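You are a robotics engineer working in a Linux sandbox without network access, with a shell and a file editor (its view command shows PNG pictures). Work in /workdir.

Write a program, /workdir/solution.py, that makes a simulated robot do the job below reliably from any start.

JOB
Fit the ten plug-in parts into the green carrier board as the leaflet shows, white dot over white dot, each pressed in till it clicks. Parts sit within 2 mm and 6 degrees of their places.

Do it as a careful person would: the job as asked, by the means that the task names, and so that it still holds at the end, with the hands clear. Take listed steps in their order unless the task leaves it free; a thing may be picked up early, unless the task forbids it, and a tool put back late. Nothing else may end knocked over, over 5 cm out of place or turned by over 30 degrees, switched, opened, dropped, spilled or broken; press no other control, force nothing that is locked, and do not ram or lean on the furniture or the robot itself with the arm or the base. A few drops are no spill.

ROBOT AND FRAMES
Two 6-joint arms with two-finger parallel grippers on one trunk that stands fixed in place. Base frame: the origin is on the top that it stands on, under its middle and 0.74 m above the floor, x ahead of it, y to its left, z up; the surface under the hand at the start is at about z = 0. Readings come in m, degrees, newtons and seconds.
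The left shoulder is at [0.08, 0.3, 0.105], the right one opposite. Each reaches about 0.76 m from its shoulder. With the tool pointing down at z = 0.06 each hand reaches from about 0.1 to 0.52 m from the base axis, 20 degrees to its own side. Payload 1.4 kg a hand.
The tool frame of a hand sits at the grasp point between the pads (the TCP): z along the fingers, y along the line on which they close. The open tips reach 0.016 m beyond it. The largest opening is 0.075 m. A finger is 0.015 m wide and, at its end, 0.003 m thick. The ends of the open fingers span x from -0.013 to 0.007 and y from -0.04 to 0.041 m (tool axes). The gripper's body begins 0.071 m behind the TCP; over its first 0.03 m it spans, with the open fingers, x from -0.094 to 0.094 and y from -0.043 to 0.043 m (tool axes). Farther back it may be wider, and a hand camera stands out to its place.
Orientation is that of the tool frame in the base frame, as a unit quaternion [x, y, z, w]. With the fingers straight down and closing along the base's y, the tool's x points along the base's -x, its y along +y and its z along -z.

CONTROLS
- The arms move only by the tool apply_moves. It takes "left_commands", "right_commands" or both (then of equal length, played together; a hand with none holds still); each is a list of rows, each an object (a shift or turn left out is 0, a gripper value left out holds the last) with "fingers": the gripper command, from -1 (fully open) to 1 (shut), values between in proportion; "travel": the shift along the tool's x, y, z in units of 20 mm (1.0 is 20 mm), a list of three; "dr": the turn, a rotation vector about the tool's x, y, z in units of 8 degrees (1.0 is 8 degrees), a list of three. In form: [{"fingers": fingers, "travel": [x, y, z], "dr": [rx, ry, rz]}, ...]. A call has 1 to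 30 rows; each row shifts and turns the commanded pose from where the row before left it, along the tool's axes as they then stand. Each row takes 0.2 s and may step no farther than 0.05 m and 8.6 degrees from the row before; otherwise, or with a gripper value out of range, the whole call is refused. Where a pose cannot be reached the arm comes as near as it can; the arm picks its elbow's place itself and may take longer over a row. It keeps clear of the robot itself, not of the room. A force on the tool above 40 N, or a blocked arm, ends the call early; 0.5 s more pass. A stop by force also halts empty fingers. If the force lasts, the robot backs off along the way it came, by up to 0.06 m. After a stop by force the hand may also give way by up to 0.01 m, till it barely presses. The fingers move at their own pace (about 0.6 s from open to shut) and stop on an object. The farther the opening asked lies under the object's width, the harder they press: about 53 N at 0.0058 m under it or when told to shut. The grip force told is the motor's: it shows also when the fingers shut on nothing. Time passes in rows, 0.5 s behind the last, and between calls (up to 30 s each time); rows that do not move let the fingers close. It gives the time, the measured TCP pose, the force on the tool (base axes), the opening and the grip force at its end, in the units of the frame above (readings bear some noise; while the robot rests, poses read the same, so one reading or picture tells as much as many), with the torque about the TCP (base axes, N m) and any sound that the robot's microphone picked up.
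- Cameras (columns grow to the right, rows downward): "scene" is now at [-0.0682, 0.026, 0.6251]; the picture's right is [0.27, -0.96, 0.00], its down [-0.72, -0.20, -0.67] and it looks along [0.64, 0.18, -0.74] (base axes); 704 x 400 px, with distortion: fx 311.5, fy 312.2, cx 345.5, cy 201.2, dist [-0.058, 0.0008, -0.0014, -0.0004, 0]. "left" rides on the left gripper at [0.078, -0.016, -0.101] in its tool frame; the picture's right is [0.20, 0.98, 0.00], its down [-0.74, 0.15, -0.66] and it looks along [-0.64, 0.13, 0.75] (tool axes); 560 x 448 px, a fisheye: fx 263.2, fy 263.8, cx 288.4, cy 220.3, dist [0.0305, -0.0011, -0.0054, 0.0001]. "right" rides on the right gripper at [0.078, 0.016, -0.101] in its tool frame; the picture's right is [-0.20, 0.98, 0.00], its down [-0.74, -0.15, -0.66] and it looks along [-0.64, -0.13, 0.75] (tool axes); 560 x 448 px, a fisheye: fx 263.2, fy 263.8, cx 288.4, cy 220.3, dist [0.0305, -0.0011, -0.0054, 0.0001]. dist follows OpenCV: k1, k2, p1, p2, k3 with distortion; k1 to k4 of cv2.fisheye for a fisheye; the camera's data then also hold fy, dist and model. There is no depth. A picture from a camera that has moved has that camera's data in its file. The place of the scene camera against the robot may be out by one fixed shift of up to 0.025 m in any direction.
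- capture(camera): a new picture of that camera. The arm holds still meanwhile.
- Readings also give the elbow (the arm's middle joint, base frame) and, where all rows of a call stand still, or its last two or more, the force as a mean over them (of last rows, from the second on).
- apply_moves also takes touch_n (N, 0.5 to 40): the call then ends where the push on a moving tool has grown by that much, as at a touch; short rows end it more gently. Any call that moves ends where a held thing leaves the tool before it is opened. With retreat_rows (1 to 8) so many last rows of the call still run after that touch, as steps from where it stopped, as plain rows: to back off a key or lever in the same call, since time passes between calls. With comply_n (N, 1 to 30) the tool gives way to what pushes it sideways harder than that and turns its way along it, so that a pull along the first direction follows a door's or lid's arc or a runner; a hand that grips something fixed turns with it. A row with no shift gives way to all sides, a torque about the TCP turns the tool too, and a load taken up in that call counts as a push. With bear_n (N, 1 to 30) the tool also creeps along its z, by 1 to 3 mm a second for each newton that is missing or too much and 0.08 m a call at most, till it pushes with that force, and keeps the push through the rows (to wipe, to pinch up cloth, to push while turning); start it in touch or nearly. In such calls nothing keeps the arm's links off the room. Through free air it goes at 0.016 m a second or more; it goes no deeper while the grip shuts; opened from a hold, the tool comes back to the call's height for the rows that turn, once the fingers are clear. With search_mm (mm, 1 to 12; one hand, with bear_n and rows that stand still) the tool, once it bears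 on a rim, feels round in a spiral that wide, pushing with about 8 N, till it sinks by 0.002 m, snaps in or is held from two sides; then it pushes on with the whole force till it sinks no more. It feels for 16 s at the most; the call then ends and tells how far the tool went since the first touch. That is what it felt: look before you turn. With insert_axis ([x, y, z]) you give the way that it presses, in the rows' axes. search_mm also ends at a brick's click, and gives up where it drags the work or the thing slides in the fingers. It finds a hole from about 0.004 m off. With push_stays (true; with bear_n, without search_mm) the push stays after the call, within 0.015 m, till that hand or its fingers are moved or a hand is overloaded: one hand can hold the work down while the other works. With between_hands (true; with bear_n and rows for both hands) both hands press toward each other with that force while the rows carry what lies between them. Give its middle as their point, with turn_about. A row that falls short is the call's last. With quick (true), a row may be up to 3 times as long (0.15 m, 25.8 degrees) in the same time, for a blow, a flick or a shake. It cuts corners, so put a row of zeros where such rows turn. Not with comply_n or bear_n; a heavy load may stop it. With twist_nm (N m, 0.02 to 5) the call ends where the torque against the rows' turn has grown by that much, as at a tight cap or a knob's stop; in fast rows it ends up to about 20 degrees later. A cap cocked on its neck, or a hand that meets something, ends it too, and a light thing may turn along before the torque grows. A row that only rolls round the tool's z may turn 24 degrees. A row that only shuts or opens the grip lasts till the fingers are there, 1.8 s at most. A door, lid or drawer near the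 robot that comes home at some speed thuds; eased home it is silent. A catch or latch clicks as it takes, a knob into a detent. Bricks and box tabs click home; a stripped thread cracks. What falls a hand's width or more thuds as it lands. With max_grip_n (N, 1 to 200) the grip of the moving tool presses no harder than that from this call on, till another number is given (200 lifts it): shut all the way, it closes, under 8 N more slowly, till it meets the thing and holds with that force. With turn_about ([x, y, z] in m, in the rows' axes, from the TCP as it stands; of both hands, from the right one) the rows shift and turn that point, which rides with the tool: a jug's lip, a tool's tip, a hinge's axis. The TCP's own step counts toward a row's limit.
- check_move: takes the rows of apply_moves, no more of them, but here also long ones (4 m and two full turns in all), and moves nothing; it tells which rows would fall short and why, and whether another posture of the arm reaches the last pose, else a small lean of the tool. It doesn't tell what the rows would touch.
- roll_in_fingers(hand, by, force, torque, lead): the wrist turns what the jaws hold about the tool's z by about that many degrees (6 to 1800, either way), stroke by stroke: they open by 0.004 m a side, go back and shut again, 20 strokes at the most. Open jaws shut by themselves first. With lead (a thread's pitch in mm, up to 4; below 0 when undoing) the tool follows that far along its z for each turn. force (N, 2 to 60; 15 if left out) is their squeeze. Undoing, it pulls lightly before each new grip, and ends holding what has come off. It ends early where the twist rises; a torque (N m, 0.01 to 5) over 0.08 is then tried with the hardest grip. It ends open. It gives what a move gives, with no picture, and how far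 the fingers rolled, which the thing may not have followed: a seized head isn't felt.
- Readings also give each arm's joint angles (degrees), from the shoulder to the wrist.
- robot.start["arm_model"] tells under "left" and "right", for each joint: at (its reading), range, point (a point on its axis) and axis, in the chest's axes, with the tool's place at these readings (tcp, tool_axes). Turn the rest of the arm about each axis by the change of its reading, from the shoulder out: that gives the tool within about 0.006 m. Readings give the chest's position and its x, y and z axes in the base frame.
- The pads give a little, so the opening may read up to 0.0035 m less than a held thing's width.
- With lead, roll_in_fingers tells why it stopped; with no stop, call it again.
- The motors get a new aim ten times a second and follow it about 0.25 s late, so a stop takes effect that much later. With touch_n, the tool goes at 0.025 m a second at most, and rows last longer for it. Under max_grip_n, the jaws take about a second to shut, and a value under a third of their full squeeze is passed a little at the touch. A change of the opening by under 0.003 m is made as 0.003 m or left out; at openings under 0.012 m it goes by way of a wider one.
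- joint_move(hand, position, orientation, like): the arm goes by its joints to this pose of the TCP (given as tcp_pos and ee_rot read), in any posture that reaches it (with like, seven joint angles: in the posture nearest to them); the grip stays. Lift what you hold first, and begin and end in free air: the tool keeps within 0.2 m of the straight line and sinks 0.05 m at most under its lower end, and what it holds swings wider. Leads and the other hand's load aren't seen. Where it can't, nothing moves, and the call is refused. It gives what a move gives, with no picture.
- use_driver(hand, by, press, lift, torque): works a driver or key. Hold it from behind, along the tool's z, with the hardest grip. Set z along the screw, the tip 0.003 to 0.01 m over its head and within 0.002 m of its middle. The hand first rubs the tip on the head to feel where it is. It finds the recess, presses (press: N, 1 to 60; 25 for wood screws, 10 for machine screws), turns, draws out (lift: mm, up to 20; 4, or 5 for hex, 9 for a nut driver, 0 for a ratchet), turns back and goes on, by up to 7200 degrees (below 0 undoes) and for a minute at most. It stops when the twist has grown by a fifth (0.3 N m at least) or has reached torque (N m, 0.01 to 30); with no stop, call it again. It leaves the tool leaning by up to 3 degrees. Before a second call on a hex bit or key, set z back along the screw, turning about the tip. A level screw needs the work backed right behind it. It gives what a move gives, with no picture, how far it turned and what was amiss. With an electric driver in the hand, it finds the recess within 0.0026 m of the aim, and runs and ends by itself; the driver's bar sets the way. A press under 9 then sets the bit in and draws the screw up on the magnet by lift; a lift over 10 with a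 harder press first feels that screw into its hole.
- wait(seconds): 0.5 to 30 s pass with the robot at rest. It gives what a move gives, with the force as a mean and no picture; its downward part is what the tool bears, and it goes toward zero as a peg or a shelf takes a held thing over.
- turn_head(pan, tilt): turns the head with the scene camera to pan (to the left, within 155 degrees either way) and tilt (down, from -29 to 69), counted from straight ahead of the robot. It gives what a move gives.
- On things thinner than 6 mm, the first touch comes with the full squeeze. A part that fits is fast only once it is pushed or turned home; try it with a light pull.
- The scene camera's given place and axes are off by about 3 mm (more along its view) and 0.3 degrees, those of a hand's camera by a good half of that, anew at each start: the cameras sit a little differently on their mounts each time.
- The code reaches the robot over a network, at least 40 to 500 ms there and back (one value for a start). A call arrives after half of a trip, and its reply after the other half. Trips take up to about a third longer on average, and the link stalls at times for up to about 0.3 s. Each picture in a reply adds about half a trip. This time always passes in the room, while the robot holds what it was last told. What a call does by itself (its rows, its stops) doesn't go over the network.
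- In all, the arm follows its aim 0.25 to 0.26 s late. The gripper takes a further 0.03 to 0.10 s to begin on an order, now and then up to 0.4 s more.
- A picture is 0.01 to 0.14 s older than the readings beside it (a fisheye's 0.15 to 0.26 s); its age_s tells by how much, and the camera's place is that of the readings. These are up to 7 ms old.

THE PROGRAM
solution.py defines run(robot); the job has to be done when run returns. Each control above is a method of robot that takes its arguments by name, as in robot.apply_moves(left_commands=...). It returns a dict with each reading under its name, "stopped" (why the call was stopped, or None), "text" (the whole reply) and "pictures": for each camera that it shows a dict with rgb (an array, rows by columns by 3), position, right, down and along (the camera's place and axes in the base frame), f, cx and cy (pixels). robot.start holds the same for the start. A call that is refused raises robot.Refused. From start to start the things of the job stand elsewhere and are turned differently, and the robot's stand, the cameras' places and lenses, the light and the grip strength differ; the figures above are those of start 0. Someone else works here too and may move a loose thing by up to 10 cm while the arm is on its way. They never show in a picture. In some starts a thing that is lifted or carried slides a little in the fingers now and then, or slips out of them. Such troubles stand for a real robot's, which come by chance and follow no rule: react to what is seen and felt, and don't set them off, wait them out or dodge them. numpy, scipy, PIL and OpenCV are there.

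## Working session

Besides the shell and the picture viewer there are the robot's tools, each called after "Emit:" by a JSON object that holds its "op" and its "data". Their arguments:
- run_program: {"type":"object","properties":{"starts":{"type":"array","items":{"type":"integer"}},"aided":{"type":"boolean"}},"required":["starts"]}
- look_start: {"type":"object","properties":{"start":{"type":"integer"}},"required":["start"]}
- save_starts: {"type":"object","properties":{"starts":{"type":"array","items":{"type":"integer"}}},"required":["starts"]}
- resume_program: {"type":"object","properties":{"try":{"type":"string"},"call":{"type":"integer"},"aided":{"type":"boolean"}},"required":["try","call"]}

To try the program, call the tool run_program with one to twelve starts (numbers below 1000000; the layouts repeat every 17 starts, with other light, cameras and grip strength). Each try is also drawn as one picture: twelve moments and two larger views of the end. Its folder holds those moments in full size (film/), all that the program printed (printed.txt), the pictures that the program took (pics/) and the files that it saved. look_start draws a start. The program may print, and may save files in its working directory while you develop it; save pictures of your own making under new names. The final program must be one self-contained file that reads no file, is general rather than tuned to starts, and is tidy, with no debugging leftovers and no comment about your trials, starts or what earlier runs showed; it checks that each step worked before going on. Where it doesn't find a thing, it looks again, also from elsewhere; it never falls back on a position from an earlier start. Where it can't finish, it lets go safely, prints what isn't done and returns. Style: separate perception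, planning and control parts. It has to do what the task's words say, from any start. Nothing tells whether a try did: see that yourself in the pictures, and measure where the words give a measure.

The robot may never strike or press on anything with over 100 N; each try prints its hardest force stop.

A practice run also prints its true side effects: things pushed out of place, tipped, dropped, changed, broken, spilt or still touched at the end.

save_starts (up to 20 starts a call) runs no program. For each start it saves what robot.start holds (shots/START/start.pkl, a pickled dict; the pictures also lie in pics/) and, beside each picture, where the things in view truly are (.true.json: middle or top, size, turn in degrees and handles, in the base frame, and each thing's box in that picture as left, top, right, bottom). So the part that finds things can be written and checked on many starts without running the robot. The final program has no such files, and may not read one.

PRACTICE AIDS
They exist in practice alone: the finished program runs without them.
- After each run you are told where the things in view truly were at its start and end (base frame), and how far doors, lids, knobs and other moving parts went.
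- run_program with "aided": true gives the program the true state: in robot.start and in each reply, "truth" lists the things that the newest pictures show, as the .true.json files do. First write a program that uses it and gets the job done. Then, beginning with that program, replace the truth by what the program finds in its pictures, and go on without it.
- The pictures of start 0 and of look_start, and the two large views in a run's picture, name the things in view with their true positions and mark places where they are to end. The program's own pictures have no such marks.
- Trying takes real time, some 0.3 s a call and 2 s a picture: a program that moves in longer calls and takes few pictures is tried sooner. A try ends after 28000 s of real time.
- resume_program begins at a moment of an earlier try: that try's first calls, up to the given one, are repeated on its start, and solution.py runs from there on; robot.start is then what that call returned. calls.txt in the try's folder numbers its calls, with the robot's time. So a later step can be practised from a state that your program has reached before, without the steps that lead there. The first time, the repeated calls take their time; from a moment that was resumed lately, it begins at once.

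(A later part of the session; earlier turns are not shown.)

```bash
cd /workdir && cat dev/debug.py dev/lib.py dev/sub.py dev/sum.sh dev/brief.sh dev/land.py dev/x_drops.py build.py; ls dev runs
```

```text
# ---------------- development only
import os, pickle, time as _time, traceback
np.set_printoptions(precision=3, suppress=True, linewidth=200)
_SC = np.r_[[1000] * 3, [57.296] * 3]
_NAMES = {'motor driver module':'driver','regulator module':'regulator','processor module':'processor','motion sensor module':'sensor','radio module':'radio','power relay':'relay','fuse cartridge':'fuse','round buzzer':'buzzer'}
class _D: most = 1100; n = 0; t = 0; log = []; truth = []; t0 = _time.time(); moves = []; wait = 0
class _Proxy:
    def __init__(s, r): s.r = r; s.start = r.start; s.Refused = r.Refused
    def __getattr__(s, name):
        def f(**kw):
            t = _time.time()
            if _D.n > _D.most: raise SystemError('too many calls')
            try: out = getattr(s.r, name)(**kw)
            finally: _D.n += 1; _D.wait += _time.time() - t
            _D.t = out.get('time', _D.t); _D.last = out
            if out.get('truth'): _D.truth = out['truth']
            return out
        return f
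def _f(x):
    if isinstance(x, list): return str(x)
    if isinstance(x, np.ndarray):
        if x.shape == (4, 4): return f"{(x[:3,3]*1000).round(1)} y{deg(heading(x)):.1f}"
        if x.shape == (6,) and np.abs(x).max() < 0.2: return str((x * _SC).round(1))
        if x.shape == (3,): return str((x * 1000).round(1))
        return str(x.round(2))
    if isinstance(x, (float, np.floating)): return f"{x:.2f}"
    return str(x)
_LOG = open('log.txt', 'w')
def note(*a): print(f"[{_D.n} {_D.t:.0f}s]", *map(_f, a), file=_LOG, flush=True)
def keep(hand, view):
    d = {k: v for k, v in _D.last['pictures'][hand.name].items() if k != 'rgb'}
    _D.log.append(dict(n=_D.n, h=hand.name, data=d, camera=view.camera, tool=hand.pose, joints=hand.joints.copy(), opening=hand.opening, mount=hand.arm.mount.copy(), truth=_D.truth, seated=set(_D.job.world.seated), wboard=_D.job.world.board, tag='view'))
def said(hand, rows, options):
    r = hand.reply
    extra = [l for l in r['text'].split('\n') if not l.startswith(('left_', 'right_', 'time', 'chest', 'head', 'left joints', 'right joints', 'truth', 'stops so far'))]
    if options or r['stopped'] or any(extra): note('   call', hand.name, len(rows), {k: v for k, v in options.items() if k != 'insert_axis'}, place_of(hand.pose), 'F', r[hand.name + '_wrist_force'], 'w', r[hand.name + '_width'] * 1000, ' | '.join(extra)[:400])
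def went(hand, path): _D.moves.append(dict(n=_D.n, h=hand.name, path=np.array(path), end=hand.joints.copy(), aim=hand.arm.read_joints(hand.aim), known=hand.aim_known))
def _true(kind, at):
    c = [t for t in _D.truth if _NAMES.get(t['name']) == kind]
    return min(c, key=lambda t: norm(np.subtract(t['centre'], at)), default=None)
def _vs(kind, pose):
    m = carry(pose, part_model(kind).middle); t = _true(kind, m)
    if t is None: return ''
    per = 360 / SYMMETRY[kind] if t['tilt'] < 45 else 360
    yaw = deg(heading(pose)) if pose[2, 2] > 0.7 else deg(np.arctan2(pose[0, 2], -pose[1, 2]))
    return f"| vs truth {((m - t['centre']) * 1000).round(0)} yaw {(yaw - t['yaw'] + per / 2) % per - per / 2:.0f} tilt {deg(np.arccos(np.clip(pose[2,2],-1,1))):.0f}/{t['tilt']}"
def listed(job, view):
    if not view.picture.fisheye: note('scene', [(p.kind[:4] + '?' * (p.certainty == 0), (p.middle[:2] * 1000).round().tolist()) for p in job.world.loose])
def identified(job, blob, best, exactly):
    if best.kind is None: return note('   blob unexplained', blob.middle)
    if exactly or blob.view.picture.fisheye:
        note('   seen' + ' exactly' * exactly, best.kind, best.score, best.pose, 'whole' * bool(blob.whole), [(s.kind[:3], round(float(s.score), 3), round(deg(heading(s.pose)))) for s in blob.results] if exactly else '', _vs(best.kind, best.pose))
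    if exactly: _D.log[-1].update(tag='look', kind=best.kind, pose=best.pose, score=best.score)
def planned(job, part, step):
    if step is None:
        _D.log.append(dict(n=_D.n, h='plan', board=job.world.board, leaflet=job.world.leaflet, seated=set(job.world.seated), loose=[(p.kind, p.pose, p.certainty, p is part, set(p.bad_grasps)) for p in job.world.loose], arms={n: (h.arm.joint_errors, h.arm.tool_error, h.arm.mount, h.arm.base_error) for n, h in job.hands.items()}))
        return note('   no plan')
    note('   plan', step.hand, f'{step.number}.{step.variant}', 'w', step.hold.width * 1000, 'pitch', round(deg(pitch_of(step.grasp))), 'cant', round(deg(step.grasp[2, 1])), 'final' if step.final else _f(step.target) + f' up {step.target[2,:3].round()}')
def grasped(job, hand, part, step, off): note('   grasped w', hand.opening * 1000, 'N', hand.reply[hand.name + '_gripper_force'], 'off', off)
def in_hand(grip, fit):
    hand, part = grip.hand, grip.part
    if fit is None:
        _D.held = f"same {grip.imprint.last}"
        if not any(f.name == 'look_at_socket' for f in traceback.extract_stack()): note('   in hand', _D.held, _vs(part.kind, grip.pose))
        return _D.log[-1].update(tag='held', kind=part.kind, pose=grip.pose, score=grip.imprint.last[0])
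    if grip.imprint: note('   MOVED?', getattr(grip.imprint, 'last', None), getattr(fit_held, 'all', None))
    if fit.pose is None:
        _D.log[-1].update(tag='lost', kind=part.kind, pose=grip.pose, score=0)
        return note('   in hand: none, w', hand.opening * 1000, _vs(part.kind, grip.pose))
    _D.held = f"p {fit.agreement:.2f} {(place_of(fit.pose) - place_of(grip.held)).round(4) * 1000}"
    if not any(f.name == 'look_at_socket' for f in traceback.extract_stack()): note('   in hand', _D.held, _vs(part.kind, hand.pose @ fit.pose))
    _D.log[-1].update(tag='held', kind=part.kind, pose=hand.pose @ fit.pose, score=fit.agreement)
def at_socket(job, grip, board, seat):
    note('   socket b', board.agreement, twist_between(job.world.board, board.pose)[:3], _D.held, 'OFF', (twist_between(seat, grip.pose) * _SC).round(1).tolist())
    _D.log[-1].update(tag='socket', board=board.pose, seat=seat)
def poised(hand, lateral, dz, wrong): _D.poise.append((lateral[[0, 2]] * 1000).round(1).tolist() + [round(dz * 1000)])
_D.poise = []
def landed(job, hand, seat, held, aimed):
    note('   LANDED aimed', aimed * 1000, 'by readings', twist_between(seat, hand.pose @ held), 'F', hand.reply[hand.name + '_wrist_force'], len(_D.poise), _D.poise[0], _D.poise[-1]); _D.poise = []
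def run(robot):
    _D.truth = robot.start.get('truth', [])
    _D.job = Job(_Proxy(robot))
    try: _D.job.run()
    except SystemError as e: print('CUT', e)
    finally:
        pickle.dump(dict(log=_D.log, moves=_D.moves), open('log.pkl', 'wb'))
        _LOG.close(); text = open('log.txt').read()
        print({k: text.count(k) for k in ('SETBACK', 'left the tool', ' miss ', '40 N', 'DROPPED', 'FAILED') if k in text})
        print('real', round(_time.time() - _D.t0), 'waiting', round(_D.wait), 'cpu', round(_time.process_time()), 'MB', __import__('resource').getrusage(0).ru_maxrss // 1024, 'calls', _D.n, 'sim', _D.t)
import os; os.environ.setdefault("OPENBLAS_NUM_THREADS","1")
import sys, glob, pickle, time, json
sys.path.insert(0,'/workdir/dev')
for _f in sorted(glob.glob('/workdir/src/*.py')): exec(compile(open(_f).read(),_f,'exec'))
from base import sheet,label,zoom
np.set_printoptions(precision=3, suppress=True, linewidth=170)
def pics(run): return [x for x in pickle.load(open(f'/workdir/runs/{run}/log.pkl','rb')) if x[0]=='pic']
def u8(x,k=1): 
    x=np.clip(x*255,0,255).astype(np.uint8)
    return cv2.resize(x,None,fx=k,fy=k,interpolation=cv2.INTER_CUBIC) if k!=1 else x
SC=np.r_[[1000]*3,[57.296]*3]
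NAMES={'motor driver module':'driver','regulator module':'regulator','processor module':'processor','motion sensor module':'sensor','radio module':'radio','power relay':'relay','fuse cartridge':'fuse','round buzzer':'buzzer'}

def load(run):
    run=glob.glob(f'/workdir/runs/{run}*')[0]
    L=pickle.load(open(run+'/log.pkl','rb'))
    for h in SIDES:
        fs=sorted((f for f in glob.glob(f'{run}/pics/*_{h}.png') if not os.path.basename(f).startswith('000')),key=lambda f:int(os.path.basename(f).split('_')[0]))
        es=[e for e in L['log'] if e['h']==h]
        for e,f in zip(es[::-1],fs[::-1]) if len(fs)==len(es) else zip(es,fs): e['file']=f
    return L
def entry(L,n): return next(e for e in L['log'] if e['n']==n)
def view_of(e):
    d=dict(e['data']); 
    d['rgb']=cv2.imread(e['file'])[...,::-1]
    arm=Arm(e['h']); arm.mount=e['mount']
    pic=Picture(d); op=round(max(e['opening'],0)/MM,1)
    bulk = Drawing(pic, [(gripper_bulk(round(op)), inv(arm.mount))], (0, 0, *pic.size), 1)
    return View(pic,e['camera'],pic.valid & ~grow(bulk.cover(0) > 0, 3),[(finger_model(op),e['tool'])])
def overlay(view,items,centre,half=60,k=4,only=None):
    c=view.pixels(centre).round().astype(int); c=np.clip(c,half,np.array(view.picture.size)-half)
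    w=(c[0]-half,c[1]-half,c[0]+half,c[1]+half)
    img=u8(view.picture.rgb[w[1]:w[3],w[0]:w[2]],k).copy(); raw=img.copy()
    d=Drawing(view.picture,[(m,inv(view.camera)@p) for m,p in items],w,k)
    f=d.face; own=d.owner[f]
    for i,col in enumerate([(0,255,0),(255,255,0),(255,0,255),(0,255,255)][:only or 4]):
        g=np.where(own==i,f,0); e=np.zeros(f.shape,bool); e[1:]|=g[1:]!=g[:-1]; e[:,1:]|=g[:,1:]!=g[:,:-1]
        img[e]=(0.4*img[e]+0.6*np.array(col)).astype(np.uint8)
    return raw,img
def save(name,rows):
    W=max(sum(i.shape[1] for i in r) for r in rows)
    out=np.vstack([np.pad(np.hstack(r),((0,0),(0,W-sum(i.shape[1] for i in r)),(0,0))) for r in rows])
    cv2.imwrite(f'/workdir/tmp/{name}.png',out[...,::-1])
def lab(img,t): cv2.putText(img,str(t),(4,16),0,0.55,(255,255,255),1,cv2.LINE_AA); return img
def sub(f,a,b):
    f='/workdir/src/'+f; s=open(f).read(); assert s.count(a)==1,(f,s.count(a),a); open(f,'w').write(s.replace(a,b))
def between(f,a,b,new):
    f='/workdir/src/'+f; s=open(f).read(); i=s.index(a); j=s.index(b,i) if b else len(s); open(f,'w').write(s[:i]+new+s[j:])
#!/bin/bash
# notable events of a run
for d in /workdir/runs/$1*; do echo "== $(basename $d): $(tail -3 $d/printed.txt | tr '\n' ' ' | cut -c1-150)"; grep -h "SETBACK\|trouble\|no plan\|bad hold\|Traceback\|Error\|CUT\|REFUSED\|pop\|thud\|stopped\|wide\|in hand: none\|out of reach" $d/log.txt | sed -E "s/ +/ /g; s/ F \[[^]]*\]//" | cut -c1-${W:-150} | head -${N:-12}; done
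#!/bin/bash
# compact view of a run's log
grep -v "sync': 1\|   mount\|calibrate [0-9]" /workdir/runs/$1*/log.txt | sed -E "s/ +/ /g; s/ F \[[^]]*\]//; s/call (left|right) [0-9]+ //; s/\[\('[a-z]{3}'.*\)\] //" | cut -c1-${W:-170}
# per grasp: first landing OFF, and OFF after the click
import re,sys,glob
for run in sys.argv[1:]:
  for f in sorted(glob.glob(f'/workdir/runs/{run}*/log.txt')):
    print(f.split('/')[-2]); state=None
    for l in open(f):
        l=re.sub(' +',' ',l)
        if '=====' in l: head=l.split('===== ')[1].strip(); 
        if ' plan ' in l and 'no plan' not in l: plan=' '.join(l.split(' plan ')[1].split()[:2])
        if 'seen exactly' in l: vs=l.split('vs truth')[-1].split('yaw')[0] if 'vs truth' in l else ''
        if 'grasped' in l: state=dict(n=l.split()[0][1:],offs=[],k=0,snap=False,fin=None,b=None); 
        if state is None: continue
        if 'LANDED' in l: state['k']+=1; state['want']=True
        if 'snap' in l: state['snap']=True
        if 'socket b' in l:
            o=eval(l.split('OFF')[1])
            if state['b'] is None: state['b']=l.split('socket b')[1].split(']')[0]+']'
            if state['snap']: state['fin']=o
            elif state.get('want'): state['offs'].append(o[:3]); state['want']=False
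        if state['fin'] or 'SETBACK' in l:
            if state['k']: print(f"{state['n']:>5} {head:32} {plan:8} {vs:16} b{state['b']:24} n={state['k']} first {state['offs'][:1]} fin {state['fin']}")
            state=None
def _drops(self):
    seed = int(abs(self.robot.start['left_tcp_pos'][0]) * 1e4 + abs(self.robot.start['right_tcp_pos'][2]) * 1e4 * 7)
    rng = np.random.default_rng(seed)
    self.set_up()
    k = int(rng.choice([0, 3, 4, 5, 5, 6, 7]))
    for place in ORDER[:k]: self.fill(place)
    rest = list(rng.permutation(ORDER[k:])); thirds = list(rng.permutation([-0.07, 0, 0.07]))
    def views(point, ds, tag, kind):
        for d in ds:
            options = [(cost + norm(h.arm.foot - point) + rng.uniform(0, 0.3), name, j) for name, h in self.hands.items() if h.calibrated
                       for j, cost in zip(*(b[:8] for b in viewpoints(self.room(h), point, d, 0.02)))]
            for _, name, j in sorted(options, key=lambda o: o[0]):
                try: self.travel(self.use(name), j, FULL_OPENING)
                except Setback: continue
                self.hands[name].view(); _D.log[-1].update(tag=tag, kind=kind, dist=d, aimed=point); break
    for i, place in enumerate(rest[:6]):
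        try:
            part = self.find(PLACES[place].kind, place_of(self.world.seat(place)))
            step = self.hover_over(part, place); hand = self.hands[step.hand]
            grip = self.pick_up(hand, part, place, step); hand.rise(APPROACH)
            on_board = i < 3
            if on_board:
                at = carry(self.world.board, (thirds[i] + rng.uniform(-0.025, 0.025), rng.uniform(-0.08, 0.07), 0.045))
                tool = shift(*at - carry(grip.pose, part.model.middle)) @ hand.pose
                qs = hand.arm.joints_for(np.array([tool_at(place_of(tool), y, 0) for y in rng.uniform(-3.14, 3.14, 30)]))
                ok = np.flatnonzero(limit_margin(qs) > rad(3)); q = qs[ok[0]]
            else:
                qs = hand.arm.joints_for(np.array([tool_at((*place_of(hand.pose)[:2], 0.075), y, rad(rng.choice([-60, -45, 60, 70]))) for y in rng.uniform(-3.14, 3.14, 60)]))
                qs = qs[limit_margin(qs) > rad(3)]; c = self.room(hand, part).clearance(qs, 0.04)
                q = qs[np.flatnonzero((c.things > 0.02) & (c.robot > 0.03) & (c.table > 0.02))[0]]
            path = self.way(hand, q, grip=grip)
            if len(path) > 3: hand.follow(path[:-2])
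            hand.follow(path[-2:], min(hand.opening + 0.03, 0.075))
            hand.view(); _D.log[-1].update(tag='after', kind=part.kind)
            t = _true(part.kind, place_of(hand.pose)); note('DROPPED', part.kind, 'board' * on_board, t and (t['centre'], t['tilt']))
            self.world.loose.remove(part); hand.rise(0.04)
            at = np.array(t['centre']) if t else place_of(hand.pose) * (1, 1, 0)
            if on_board: views(place_of(self.world.board), [0.22], 'board', part.kind)
            views(at, [0.17, 0.13], 'near' if on_board else 'table', part.kind)
            ghost = Part().see('processor', shift(*at[:2], 0) if not on_board else shift(*at[:2], 0.03)); ghost.setbacks = 99; ghost.kind = 'ghost'
        except (Setback, IndexError, AttributeError) as e:
            note('FAILED', repr(e))
            for h in self.hands.values():
                if not h.parked: self.let_go(h)
Job.run = _drops
import glob, re, sys
parts=[open(f).read().strip('\n') for f in sorted(glob.glob('/workdir/src/*.py'))]
text='\n\n\n'.join(parts)+'\n'
out='/workdir/solution.py'
if sys.argv[1]=='final':
    text=''.join(l for l in text.splitlines(True) if not l.rstrip().endswith('# DEBUG')).replace("except Setback as setback:","except Setback:")
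    out=sys.argv[2] if len(sys.argv)>2 else out
else:
    text='import os; os.environ.setdefault("OPENBLAS_NUM_THREADS","1")\n'+text+open('/workdir/dev/debug.py').read()
    if len(sys.argv)>2: text+='\n'+open(sys.argv[2]).read()
open(out,'w').write(text)
compile(text,'solution','exec'); print(len(text.splitlines()),'lines')
dev:
P2_0.pkl
P2_1.pkl
P2_2.pkl
P2_4.pkl
P2_5.pkl
P2_6.pkl
P2_7.pkl
P2_9.pkl
P_buzzer.pkl
P_driver.pkl
P_f.pkl
P_fuse.pkl
P_processor.pkl
P_radio.pkl
P_regulator.pkl
P_relay.pkl
P_sensor.pkl
__pycache__
arms_021.pkl
bP.pkl
bP2.pkl
base.py
board0.pkl
board1.pkl
board10.pkl
board11.pkl
board12.pkl
board13.pkl
board14.pkl
board15.pkl
board16.pkl
board2.pkl
board3.pkl
board4.pkl
board5.pkl
board6.pkl
board7.pkl
board8.pkl
board9.pkl
boardfit.py
bposes.pkl
bposes2.pkl
bposes2.py
br.py
br2.py
br3.log
br3.py
brief.sh
c1.py
c2.py
c3.py
c4.py
c5.py
c6.py
cal.py
cal2.py
cal3.py
chk.pkl
debug.py
e1.py
e2.py
e3.py
exp.py
fing.log
fing.py
g1.py
h1.py
h2.py
h3.py
k1.py
k2.py
k3.py
k4.py
k5.py
k6.py
k7.py
k8.py
kin0.py
kin_021.pkl
kin_022.pkl
kin_024_start13.pkl
kin_024_start20.pkl
kin_024_start8.pkl
land.py
lib.py
m1.py
m1a.log
m1b.log
ov.py
p1.py
p2.py
p3.py
p3h.py
p4.py
pa.log
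partfit.py
pb.log
plan_test.py
pposes.pkl
pr.py
pr1.log
pr2.log
q1.py
q2.py
q3.py
q4.py
q5.py
q6.py
s1.py
s2.py
s3.py
show.py
sub.py
sum.sh
t1.py
t10.py
t11.py
t12.py
t2.py
t20.py
t21.py
t22.py
t23.py
t24.py
t25.py
t26.py
t3.py
t30.py
t31.py
t4.py
t40.py
t5.py
t6.py
t7.py
t8.py
t9.py
truth.py
vis.py
x_creep.py
x_drift.py
x_drops.py
x_fric.py
x_gallery.py
x_ins.py
x_probe.py
x_probe2.py

runs:
002_start1
003_start6
004_start6
005_start6
006_start4
007_start6
008_start6
009_start6
010_start6
011_start6
012_start6
013_start6
014_start6
015_start6
016_start6
017_start23
018_start23
019_start6
020_start6
021_start6
022_start6
023_start20
024_start13
024_start20
024_start8
025_start0
025_start13
025_start2
025_start5
025_start7
025_start8
026_start0
026_start2
027_start0
027_start1
027_start2
027_start3
027_start4
027_start8
028_start10
028_start11
028_start12
028_start14
028_start15
028_start16
028_start6
028_start9
029_start0
029_start11
030_start0
```

```bash
cd /workdir/dev && cat p1.py p4.py plan_test.py; echo ----; cat x_probe2.py; echo ----; cat q6.py; W=200 bash brief.sh 028_start11 | tail -60
```

```text
from lib import *
def setup(e):
    w=World(e['board'],e['leaflet']); w.seated=e['seated']; me=None
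    for k,p,d,is_me,bad in e['loose']:
        part=Part().see(k,p,certainty=(0 if d else 2) if isinstance(d,(bool,np.bool_)) else d); w.loose.append(part)
        if is_me: me=part
    arms={}
    for n,(je,te,mo,be) in e['arms'].items():
        a=Arm(n); a.joint_errors,a.tool_error,a.mount,a.base_error=je,te,mo,be; arms[n]=a
    return w,me,arms
PARK=rad(-80),0.22,0.15
def rooms_of(w,me,arms,place):
    return {n:Room(a,w.blocks(me,place),arm_rods(o,o.posture(*PARK))) for (n,a),o in zip(arms.items(),list(arms.values())[::-1])}
if __name__=='__main__':
    L=load(sys.argv[1]); e=[e for e in L['log'] if e['h']=='plan'][-1]
    w,me,arms=setup(e); rooms=rooms_of(w,me,arms,int(sys.argv[2])); print(me.middle, me.bad_holds, {n:deg(a.joint_errors) for n,a in arms.items()})
    for n,room in rooms.items():
        for i,h in enumerate(holds_of(me.kind)):
            t=me.pose@h.tool
            if not usable(t[None])[0]: continue
            t=eased(t); q=room.arm.joints_for(t); m=limit_margin(q)
            if m<-0.3: continue
            f=room.clearance(q[None],h.width+FINGER_ROOM)
            print(n,i,'w',h.width,'pitch %.0f'%deg(pitch_of(t)),'margin %.1f'%deg(m),deg(q).round(),np.ravel(f)*1000)
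from p3h import *
L=load('025_start0'); e=[e for e in L['log'] if e['h']=='plan'][-1]
w,me,arms=setup(e); rooms=rooms_of(w,me,arms,7)
q0={h:[m for m in L['moves'] if m['n']<=323 and m['h']==h][-1]['end'] for h in SIDES}
for i in range(9):
    t=time.time(); j=Journey(w,me,7,rooms); s=j.next_step()
    if s is None: break
    a=arms[s.hand]; room=rooms[s.hand]; hv=lookout(a,s.grasp); path=route(room,q0[s.hand],hv,s.hold.width+0.022)
    q=a.joints_for(s.grasp)
    print(s.hand,s.number,s.variant,'cost %.1f'%j.cost,'pitch %.0f'%deg(pitch_of(s.grasp)),np.ravel(room.clearance(q[None],s.hold.width+FINGER_ROOM))*1000,'proxy',round(proxy(a,q,arms['left'].foot)),None if path is None else round(min(proxy(a,x,arms['left'].foot) for x in path)),s.target[2,:3].round(),'%.1fs'%(time.time()-t))
    me.bad_grasps.add((s.hand,s.number,s.variant))
from truth import *
arms={h:Arm(h) for h in SIDES}
park={h:a.posture(rad(-80),0.22,0.15) for h,a in arms.items()}
for st in eval(sys.argv[1]):
    w=true_world(st); line=[]; t0=time.time(); print('start',st,'board',place_of(w.board),round(deg(heading(w.board))),len(w.loose),'parts')
    now=dict(park)
    for place in [0,1,2,3,4,5,6,9,7,8]:
        kind=PLACES[place].kind; c=[p for p in w.loose if p.kind==kind]
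        if not c: line.append(kind+':missing'); continue
        part=c[0]; txt=kind[:4]+':'
        for n in range(6):
            rooms={h:Room(a,w.blocks(part,place),arm_rods(arms[o],park[o])) for (h,a),o in zip(arms.items(),list(arms)[::-1])}
            j=Journey(w,part,place,rooms); s=j.next_step()
            if s is None: txt+=f'NONE at {part.middle} plug {j.plugging.min():.1f}'; break
            a=arms[s.hand]; t=s.grasp; txt+='C' if abs(t[2,1])>0.05 else ''; t2=eased(s.target@s.hold.tool)
            txt+=f'{s.hand[0]}{deg(pitch_of(t)):.0f}>{deg(pitch_of(t2)):.0f}'.replace('-0>','0>').replace('>-0','>0').replace('0>0','')+(f'({j.cost:.1f})' if n==0 else '')+' '
            q1=a.joints_for(raised(t,APPROACH)); q2=a.joints_for(raised(t2,APPROACH))
            o='left' if s.hand=='right' else 'right'
            if now[o] is not park[o]:
                if route(Room(arms[o],w.blocks(),arm_rods(a,park[s.hand])),now[o],park[o],0.04) is None: txt+='NOPARK '
                now[o]=park[o]
            if route(Room(a,w.blocks(),arm_rods(arms[o],park[o])),now[s.hand],q1,s.hold.width+FINGER_ROOM) is None: txt+='NOROUTE1 '
            if route(Room(a,w.blocks(part),arm_rods(arms[o],park[o])),q1,q2,s.hold.width,carry(inv(s.hold.tool),part.model.outline)) is None: txt+='NOROUTE2 '
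            now[s.hand]=q2
            if s.final: w.loose.remove(part); w.seated.add(place); break
            part.pose=s.target
        line.append(txt)
    print('   ',' | '.join(line),round(time.time()-t0,1),flush=True)
----
def _probe(self):
    _D.most = 9000
    for hand in self.hands.values():
        hand.sync()
        back = hand.arm.posture(hand.joints[0], *PARK[1:], hand.joints[5])
        hand.follow([*span(hand.joints, back, rad(5))[1:], *span(back, hand.arm.posture(*PARK), rad(6))[1:]])
    out = []
    eleven = any(abs(t['centre'][0] - 0.106) < 0.002 and abs(t['centre'][1] - 0.19) < 0.002 for t in _D.truth)
    def ready(name, opening):
        hand, other = self.hands[name], self.other(self.hands[name])
        other.follow(span(other.joints, other.arm.posture(*PARK), rad(6))[1:])
        hand.follow(span(hand.joints, hand.arm.posture(0, 0.25, 0.15), rad(6))[1:], opening); hand.sync()
        return hand
    def ask(hand, poses, fingers=None, **tags):
        arm = hand.arm; q = arm.read_joints(poses); ok = limit_margin(q) > rad(1.0)
        if not ok[:3].all(): return
        n = len(ok) if ok.all() else ok.argmin(); poses, q = poses[:n], q[:n]
        rows = rows_through([hand.aim, *arm.read_pose(np.linspace(hand.joints, q[0], 5)[1:-1]), *poses])
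        if fingers is not None: rows[0]['fingers'] = 1 - 2 * fingers / FULL_OPENING
        try: text = self.robot.check_move(**{f"{hand.name}_commands": rows})["text"]
        except self.robot.Refused as e: text = 'REFUSED ' + str(e)
        out.append(dict(h=hand.name, q=q, text=text[:700], other=self.other(hand).joints.copy(), opening=hand.opening, fingers=fingers, full=n == len(ok), **tags))
    if eleven:
        for name in SIDES:
            hand = ready(name, 0.03)
            for k, pitch, cant, z in itertools.product(range(4), range(-45, 61, 15), (-25, -12, 0, 12, 25), (0.005, 0.013)):
                tool = tool_at((0.106, 0.19, z), rad(18 + 90 * k), rad(pitch)) @ spin(X, rad(cant)) @ shift(0, 0, -TIP)
                ask(hand, np.array([raised(tool, h) for h in np.linspace(0.04, 0, 11)]), exp='grasp', k=k, pitch=pitch, cant=cant, z=z)
    else:
        for opening, fingers in ((0.004, None), (0.075, None), (0.075, 0.004)):
            hand = ready('right', opening)
            for z, x in itertools.product((0.003, 0.012, 0.022, 0.035, 0.05, 0.07) if opening < 0.01 else (0.003, 0.022), np.arange(0.0, 0.17, 0.012)):
                ask(hand, np.array([tool_at((x, y, z), np.pi / 2, rad(55)) @ shift(0, 0, -TIP) for y in 0.14 + 0.005 * np.arange(26)]), fingers, exp='front', x=x, z=z)
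        hand = ready('left', 0.004)
        for az, yaw, z in itertools.product((-90, -45, 0), range(0, 360, 15), (0.005, 0.03, 0.06, 0.09)):
            ask(hand, np.array([tool_at((0.06 + r * np.cos(rad(az)), 0.3 + r * np.sin(rad(az)), z), rad(az + yaw)) @ shift(0, 0, -TIP) for r in 0.21 - 0.006 * np.arange(26)]), exp='own', az=az, yaw=yaw, z=z)
        rng = np.random.default_rng(1)
        for name, opening in (('left', 0.02), ('left', 0.06), ('right', 0.02), ('right', 0.06)):
            hand = ready(name, opening); goal = len(out) + 350
            while len(out) < goal:
                az, z = rng.uniform(-1.8, 0.6), rng.choice([0.004, 0.012, 0.025, 0.045, 0.08])
                turn = tool_at((0, 0, 0), rng.uniform(-np.pi, np.pi), rad(rng.uniform(-45, 60))) @ spin(X, rad(rng.uniform(-20, 20))) @ shift(0, 0, -TIP)
                ask(hand, np.array([shift(0.06 + r * np.cos(az), 0.3 + r * np.sin(az), z) @ turn for r in 0.2 - 0.006 * np.arange(26)]), exp='random')
    pickle.dump(out, open('probe.pkl', 'wb'))
Job.run = _probe
----
from q2 import *
def run(fing,body,cam):
    nf,nb=len(fing)*4,len(body)*4
    x0=np.r_[np.ravel(fing),np.ravel(body),np.ravel(cam),[48,110,60]].astype(float)
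    def geo(x):
        f,b,c=x[:nf].reshape(-1,4),x[nf:nf+nb].reshape(-1,4),x[nf+nb:-3].reshape(-1,4)
        N=len(T); pts=[];rs=[]
        for s in (-1,1):
            p=np.tile(f[:,:3],(N,1,1)); p[...,1]=s*(p[...,1]+OP[:,None]*500); pts.append(p); rs.append(f[:,3])
            pts.append(np.tile(b[:,:3]*(1,s,1),(N,1,1))); rs.append(b[:,3])
        p=np.tile(c[:,:3],(N,1,1)); p[...,1]*=SIDE[:,None]; pts.append(p); rs.append(c[:,3])
        p=np.concatenate(pts,1); r=np.concatenate(rs)
        W=np.einsum('nij,nkj->nki',T[:,:3,:3],p)+T[:,None,:3,3]*1000
        R,H,bz=x[-3:]
        return distance_to_rod(W,np.array((60,300,0.)),np.array((60,300,H)),R)-r, box(W,(36,102,100),(60,300,bz-100))-r
    def f(x):
        a,b=geo(x); return np.r_[np.minimum(a,b).min(1),(x-x0)*0.1]
    o=least_squares(f,x0,loss='soft_l1',f_scale=2,max_nfev=60); r=f(o.x)[:len(T)]
    print(np.percentile(r,[1,5,25,50,75,95,99]).round(1)); print(o.x[:-3].reshape(-1,4).round().tolist()); print(o.x[-3:].round(1))
    a,b=geo(o.x); print(np.bincount(np.minimum(a,b).argmin(1)), (a.min(1)<b.min(1)).mean())
    for h in (-1,1): print(h,np.percentile(r[SIDE==h],[5,25,50,75,95]).round(1))
run([(0,0,5,14),(-20,2,-22,22),(-45,6,-55,30),(0,15,-50,20)],[(0,25,-85,25),(-35,28,-85,30),(-76,29,-84,30),(-46,10,-149,36)],[(92,19,-108,23)])
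run([(0,0,5,14),(-18,2,-22,25),(-30,6,-58,36)],[(-15,25,-85,32),(-74,29,-84,30),(-46,0,-149,42)],[(92,19,-108,23)])
[305 563s] seen exactly processor 0.85 [ 272.8 -129.4 0. ] y20.5 whole | vs truth [-1. 2. -0.] yaw -1 tilt 0/0
[305 563s] plan right 6.0 w 26.00 pitch 0 cant 0 [200. -80. 0.] y0.0 up [0. 0. 1.]
[309 568s] grasped w 24.80 N 51.80 off [ 0.5 -0.3 -0.7 0. -0.1 -0. ]
[311 570s] in hand p 0.64 [-0.6 0.3 -0.3] | vs truth [-2. 1. 1.] yaw 0 tilt 0/0
[313 573s] in hand same (0.92, 0, 0) | vs truth [-0. 3. 1.] yaw -0 tilt 0/0
[318 579s] ===== 4 processor [200. -80. 7.]
[318 579s] plan left 6.0 w 26.00 pitch 0 cant 0 final
[326 602s] seen exactly processor 0.85 [200.8 -80.2 0. ] y-0.0 whole | vs truth [-1. 1. -0.] yaw -0 tilt 0/0
[326 602s] plan left 6.0 w 26.00 pitch 0 cant 0 final
[332 608s] grasped w 25.00 N 51.40 off [ 1.3 1.3 1.1 -0.4 0.1 0.1]
[334 610s] in hand p 0.71 [-0.5 0.4 -0.4] | vs truth [-0. 1. 1.] yaw 0 tilt 0/0
[340 622s] socket b 0.80 [-1.2 -0.1 1.2] same (0.82, 0, 0) OFF [1.4, 0.6, 16.7, 0.4, -0.6, 0.1]
[342 624s] LANDED aimed [0. 0.] by readings [-0.7 -0.6 3.6 -1.3 1.3 0.2] 1 [0.2, 0.3, -1] [0.2, 0.3, -1]
[343 626s] {'bear_n': 12} [264.6 149.4 44.8] w 25.00 
[344 626s] socket b 0.74 [-1.4 0.1 0.5] same (0.84, 0, 0) OFF [-0.4, -0.5, 3.9, -1.1, 1.5, 0.1]
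[345 629s] {'bear_n': 20} [264.7 149.9 44. ] w 25.00 
[346 632s] {'bear_n': 30} [263. 151.1 40.7] w 25.00 
[347 632s] miss [-1.6 -0.7 0. ] drift [-0.4 -0.5 0. ]
[350 634s] socket b 0.79 [-1.2 -0.4 0.9] same (0.72, 0, 0) OFF [1.1, -0.7, 14.6, 0.3, -0.6, -0.1]
[356 641s] LANDED aimed [0.21 0.23] by readings [-0.2 -0.4 -0.3 -1.6 1.7 -0.2] 5 [0.9, 0.1, -2] [0.2, 0.1, 0]
[357 643s] {'bear_n': 12} [265.2 147.4 38.2] w 25.00 
[358 643s] socket b 0.74 [-1.4 0.3 0.3] same (0.76, 0, 0) OFF [0.2, -0.3, -0.7, -1.5, 1.7, -0.2]
[359 646s] {'bear_n': 20} [265.3 147.4 37.2] w 25.00 heard: snap
[361 647s] socket b 0.74 [-1.8 -0.6 0.9] same (0.74, 0, 0) OFF [0.5, -0.3, -1.6, -1.1, 1.4, -0.1]
[364 650s] ===== 5 sensor [259. 297.8 9. ]
[364 650s] plan left 1.0 w 9.80 pitch 0 cant 0 final
[367 654s] seen exactly sensor 0.86 [258.4 298.1 0. ] y-131.2 whole | vs truth [ 0. 1. -0.] yaw -0 tilt 0/0
[367 654s] plan left 1.0 w 9.80 pitch 0 cant 0 final
[371 659s] grasped w 9.00 N 52.20 off [ 0.6 -0.3 -0.2 -0. -0. -0.1]
[373 660s] in hand p 0.88 [-0.4 0.4 -0.3] | vs truth [-1. 1. -0.] yaw -0 tilt 0/2
[378 669s] socket b 0.89 [ 0.9 -0.2 0.3] same (0.96, 0, 0) OFF [-1.0, 1.6, 19.2, -0.1, -0.2, 0.2]
[384 676s] LANDED aimed [0. 0.] by readings [-0.9 0.4 0.5 -0.9 1.3 -0. ] 5 [1.4, 0.2, -1] [0.2, 0.1, -1]
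[385 678s] {'bear_n': 12} [265.3 82. 46.9] w 8.80 
[386 678s] socket b 0.88 [ 0.6 0.2 -0.4] same (0.91, 0, 0) OFF [-0.4, 0.1, 0.5, -0.8, 1.1, 0.0]
[387 681s] {'bear_n': 20} [264.8 81.4 45.4] w 8.80 heard: snap
[389 682s] socket b 0.88 [ 0.3 -0.6 0.5] same (0.89, 0, 0) OFF [-0.3, 0.4, -0.3, -0.7, 0.6, 0.0]
[392 685s] plan left 6.0 w 20.00 pitch 0 cant 0 final
[396 693s] seen exactly radio 0.89 [ 134.5 -158.7 0. ] y25.3 whole | vs truth [-1. 1. -0.] yaw -1 tilt 0/0
[396 693s] blob unexplained [ 130.8 -160. 10. ]
[396 693s] seen fuse 0.57 [20. 85. 0.] y75.0 | vs truth [-380. -257. 5.] yaw 109 tilt 0/90
[396 693s] plan left 6.0 w 20.00 pitch 0 cant 0 final
[402 700s] grasped w 19.10 N 52.50 off [ 0.5 1.4 1. -0.4 0.2 0.1]
[408 714s] DROPPED radio board ([0.106, 0.145, 0.008], 126)
[417 733s] plan right 125.0 w 17.00 pitch 0 cant 0 [ 355.9 -161.6 9. ] y-60.0 up [0. 1. 0.]
[425 754s] seen exactly buzzer 0.96 [ 352. -167.4 0. ] y0.2 whole | vs truth [-1. -0. -0.] yaw -14 tilt 0/0
[425 754s] plan right 1.0 w 17.50 pitch 0 cant 0 final
[429 760s] grasped w 16.40 N 52.40 off [ 0.2 0.2 -0.9 0.1 0.2 0. ]
[434 768s] DROPPED buzzer board ([0.247, 0.066, 0.027], 90)
[447 799s] plan left 35.0 w 24.00 pitch 48 cant 0 [367.3 273.3 0. ] y30.0 up [0. 0. 1.]
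[451 807s] seen exactly relay 0.91 [379.6 278.2 9. ] y-78.6 whole | vs truth [-1. 2. -0.] yaw -1 tilt 90/90
[451 807s] plan left 35.0 w 24.00 pitch 48 cant 0 [367.3 275.7 0. ] y30.0 up [0. 0. 1.]
[455 813s] grasped w 23.00 N 51.80 off [ 1.3 0.2 -0.2 -0.1 -2.8 0.1]
[461 827s] DROPPED relay board ([0.279, -0.086, 0.012], 90)
[473 855s] plan left 12.0 w 22.00 pitch 0 cant 0 [400. 269.9 5. ] y180.0 up [0. 1. 0.]
[480 874s] seen exactly fuse 0.88 [405.9 350.7 5. ] y-34.0 whole | vs truth [ 0. 0. -0.] yaw -0 tilt 90/90
[480 874s] plan left 18.0 w 22.00 pitch -35 cant 0 [400.3 342.4 0. ] y120.0 up [0. 0. 1.]
[486 892s] seen exactly fuse 0.75 [405.7 351.9 5. ] y-34.8 whole | vs truth [-0. 2. 0.] yaw -1 tilt 90/90
[486 892s] plan left 18.0 w 22.00 pitch -36 cant 0 [399.9 343.6 0. ] y120.0 up [0. 0. 1.]
[490 898s] grasped w 21.10 N 51.90 off [-1.8 -0.8 1. 0.2 2.6 0.1]
[497 920s] DROPPED fuse ([0.408, 0.329, 0.005], 90)
```

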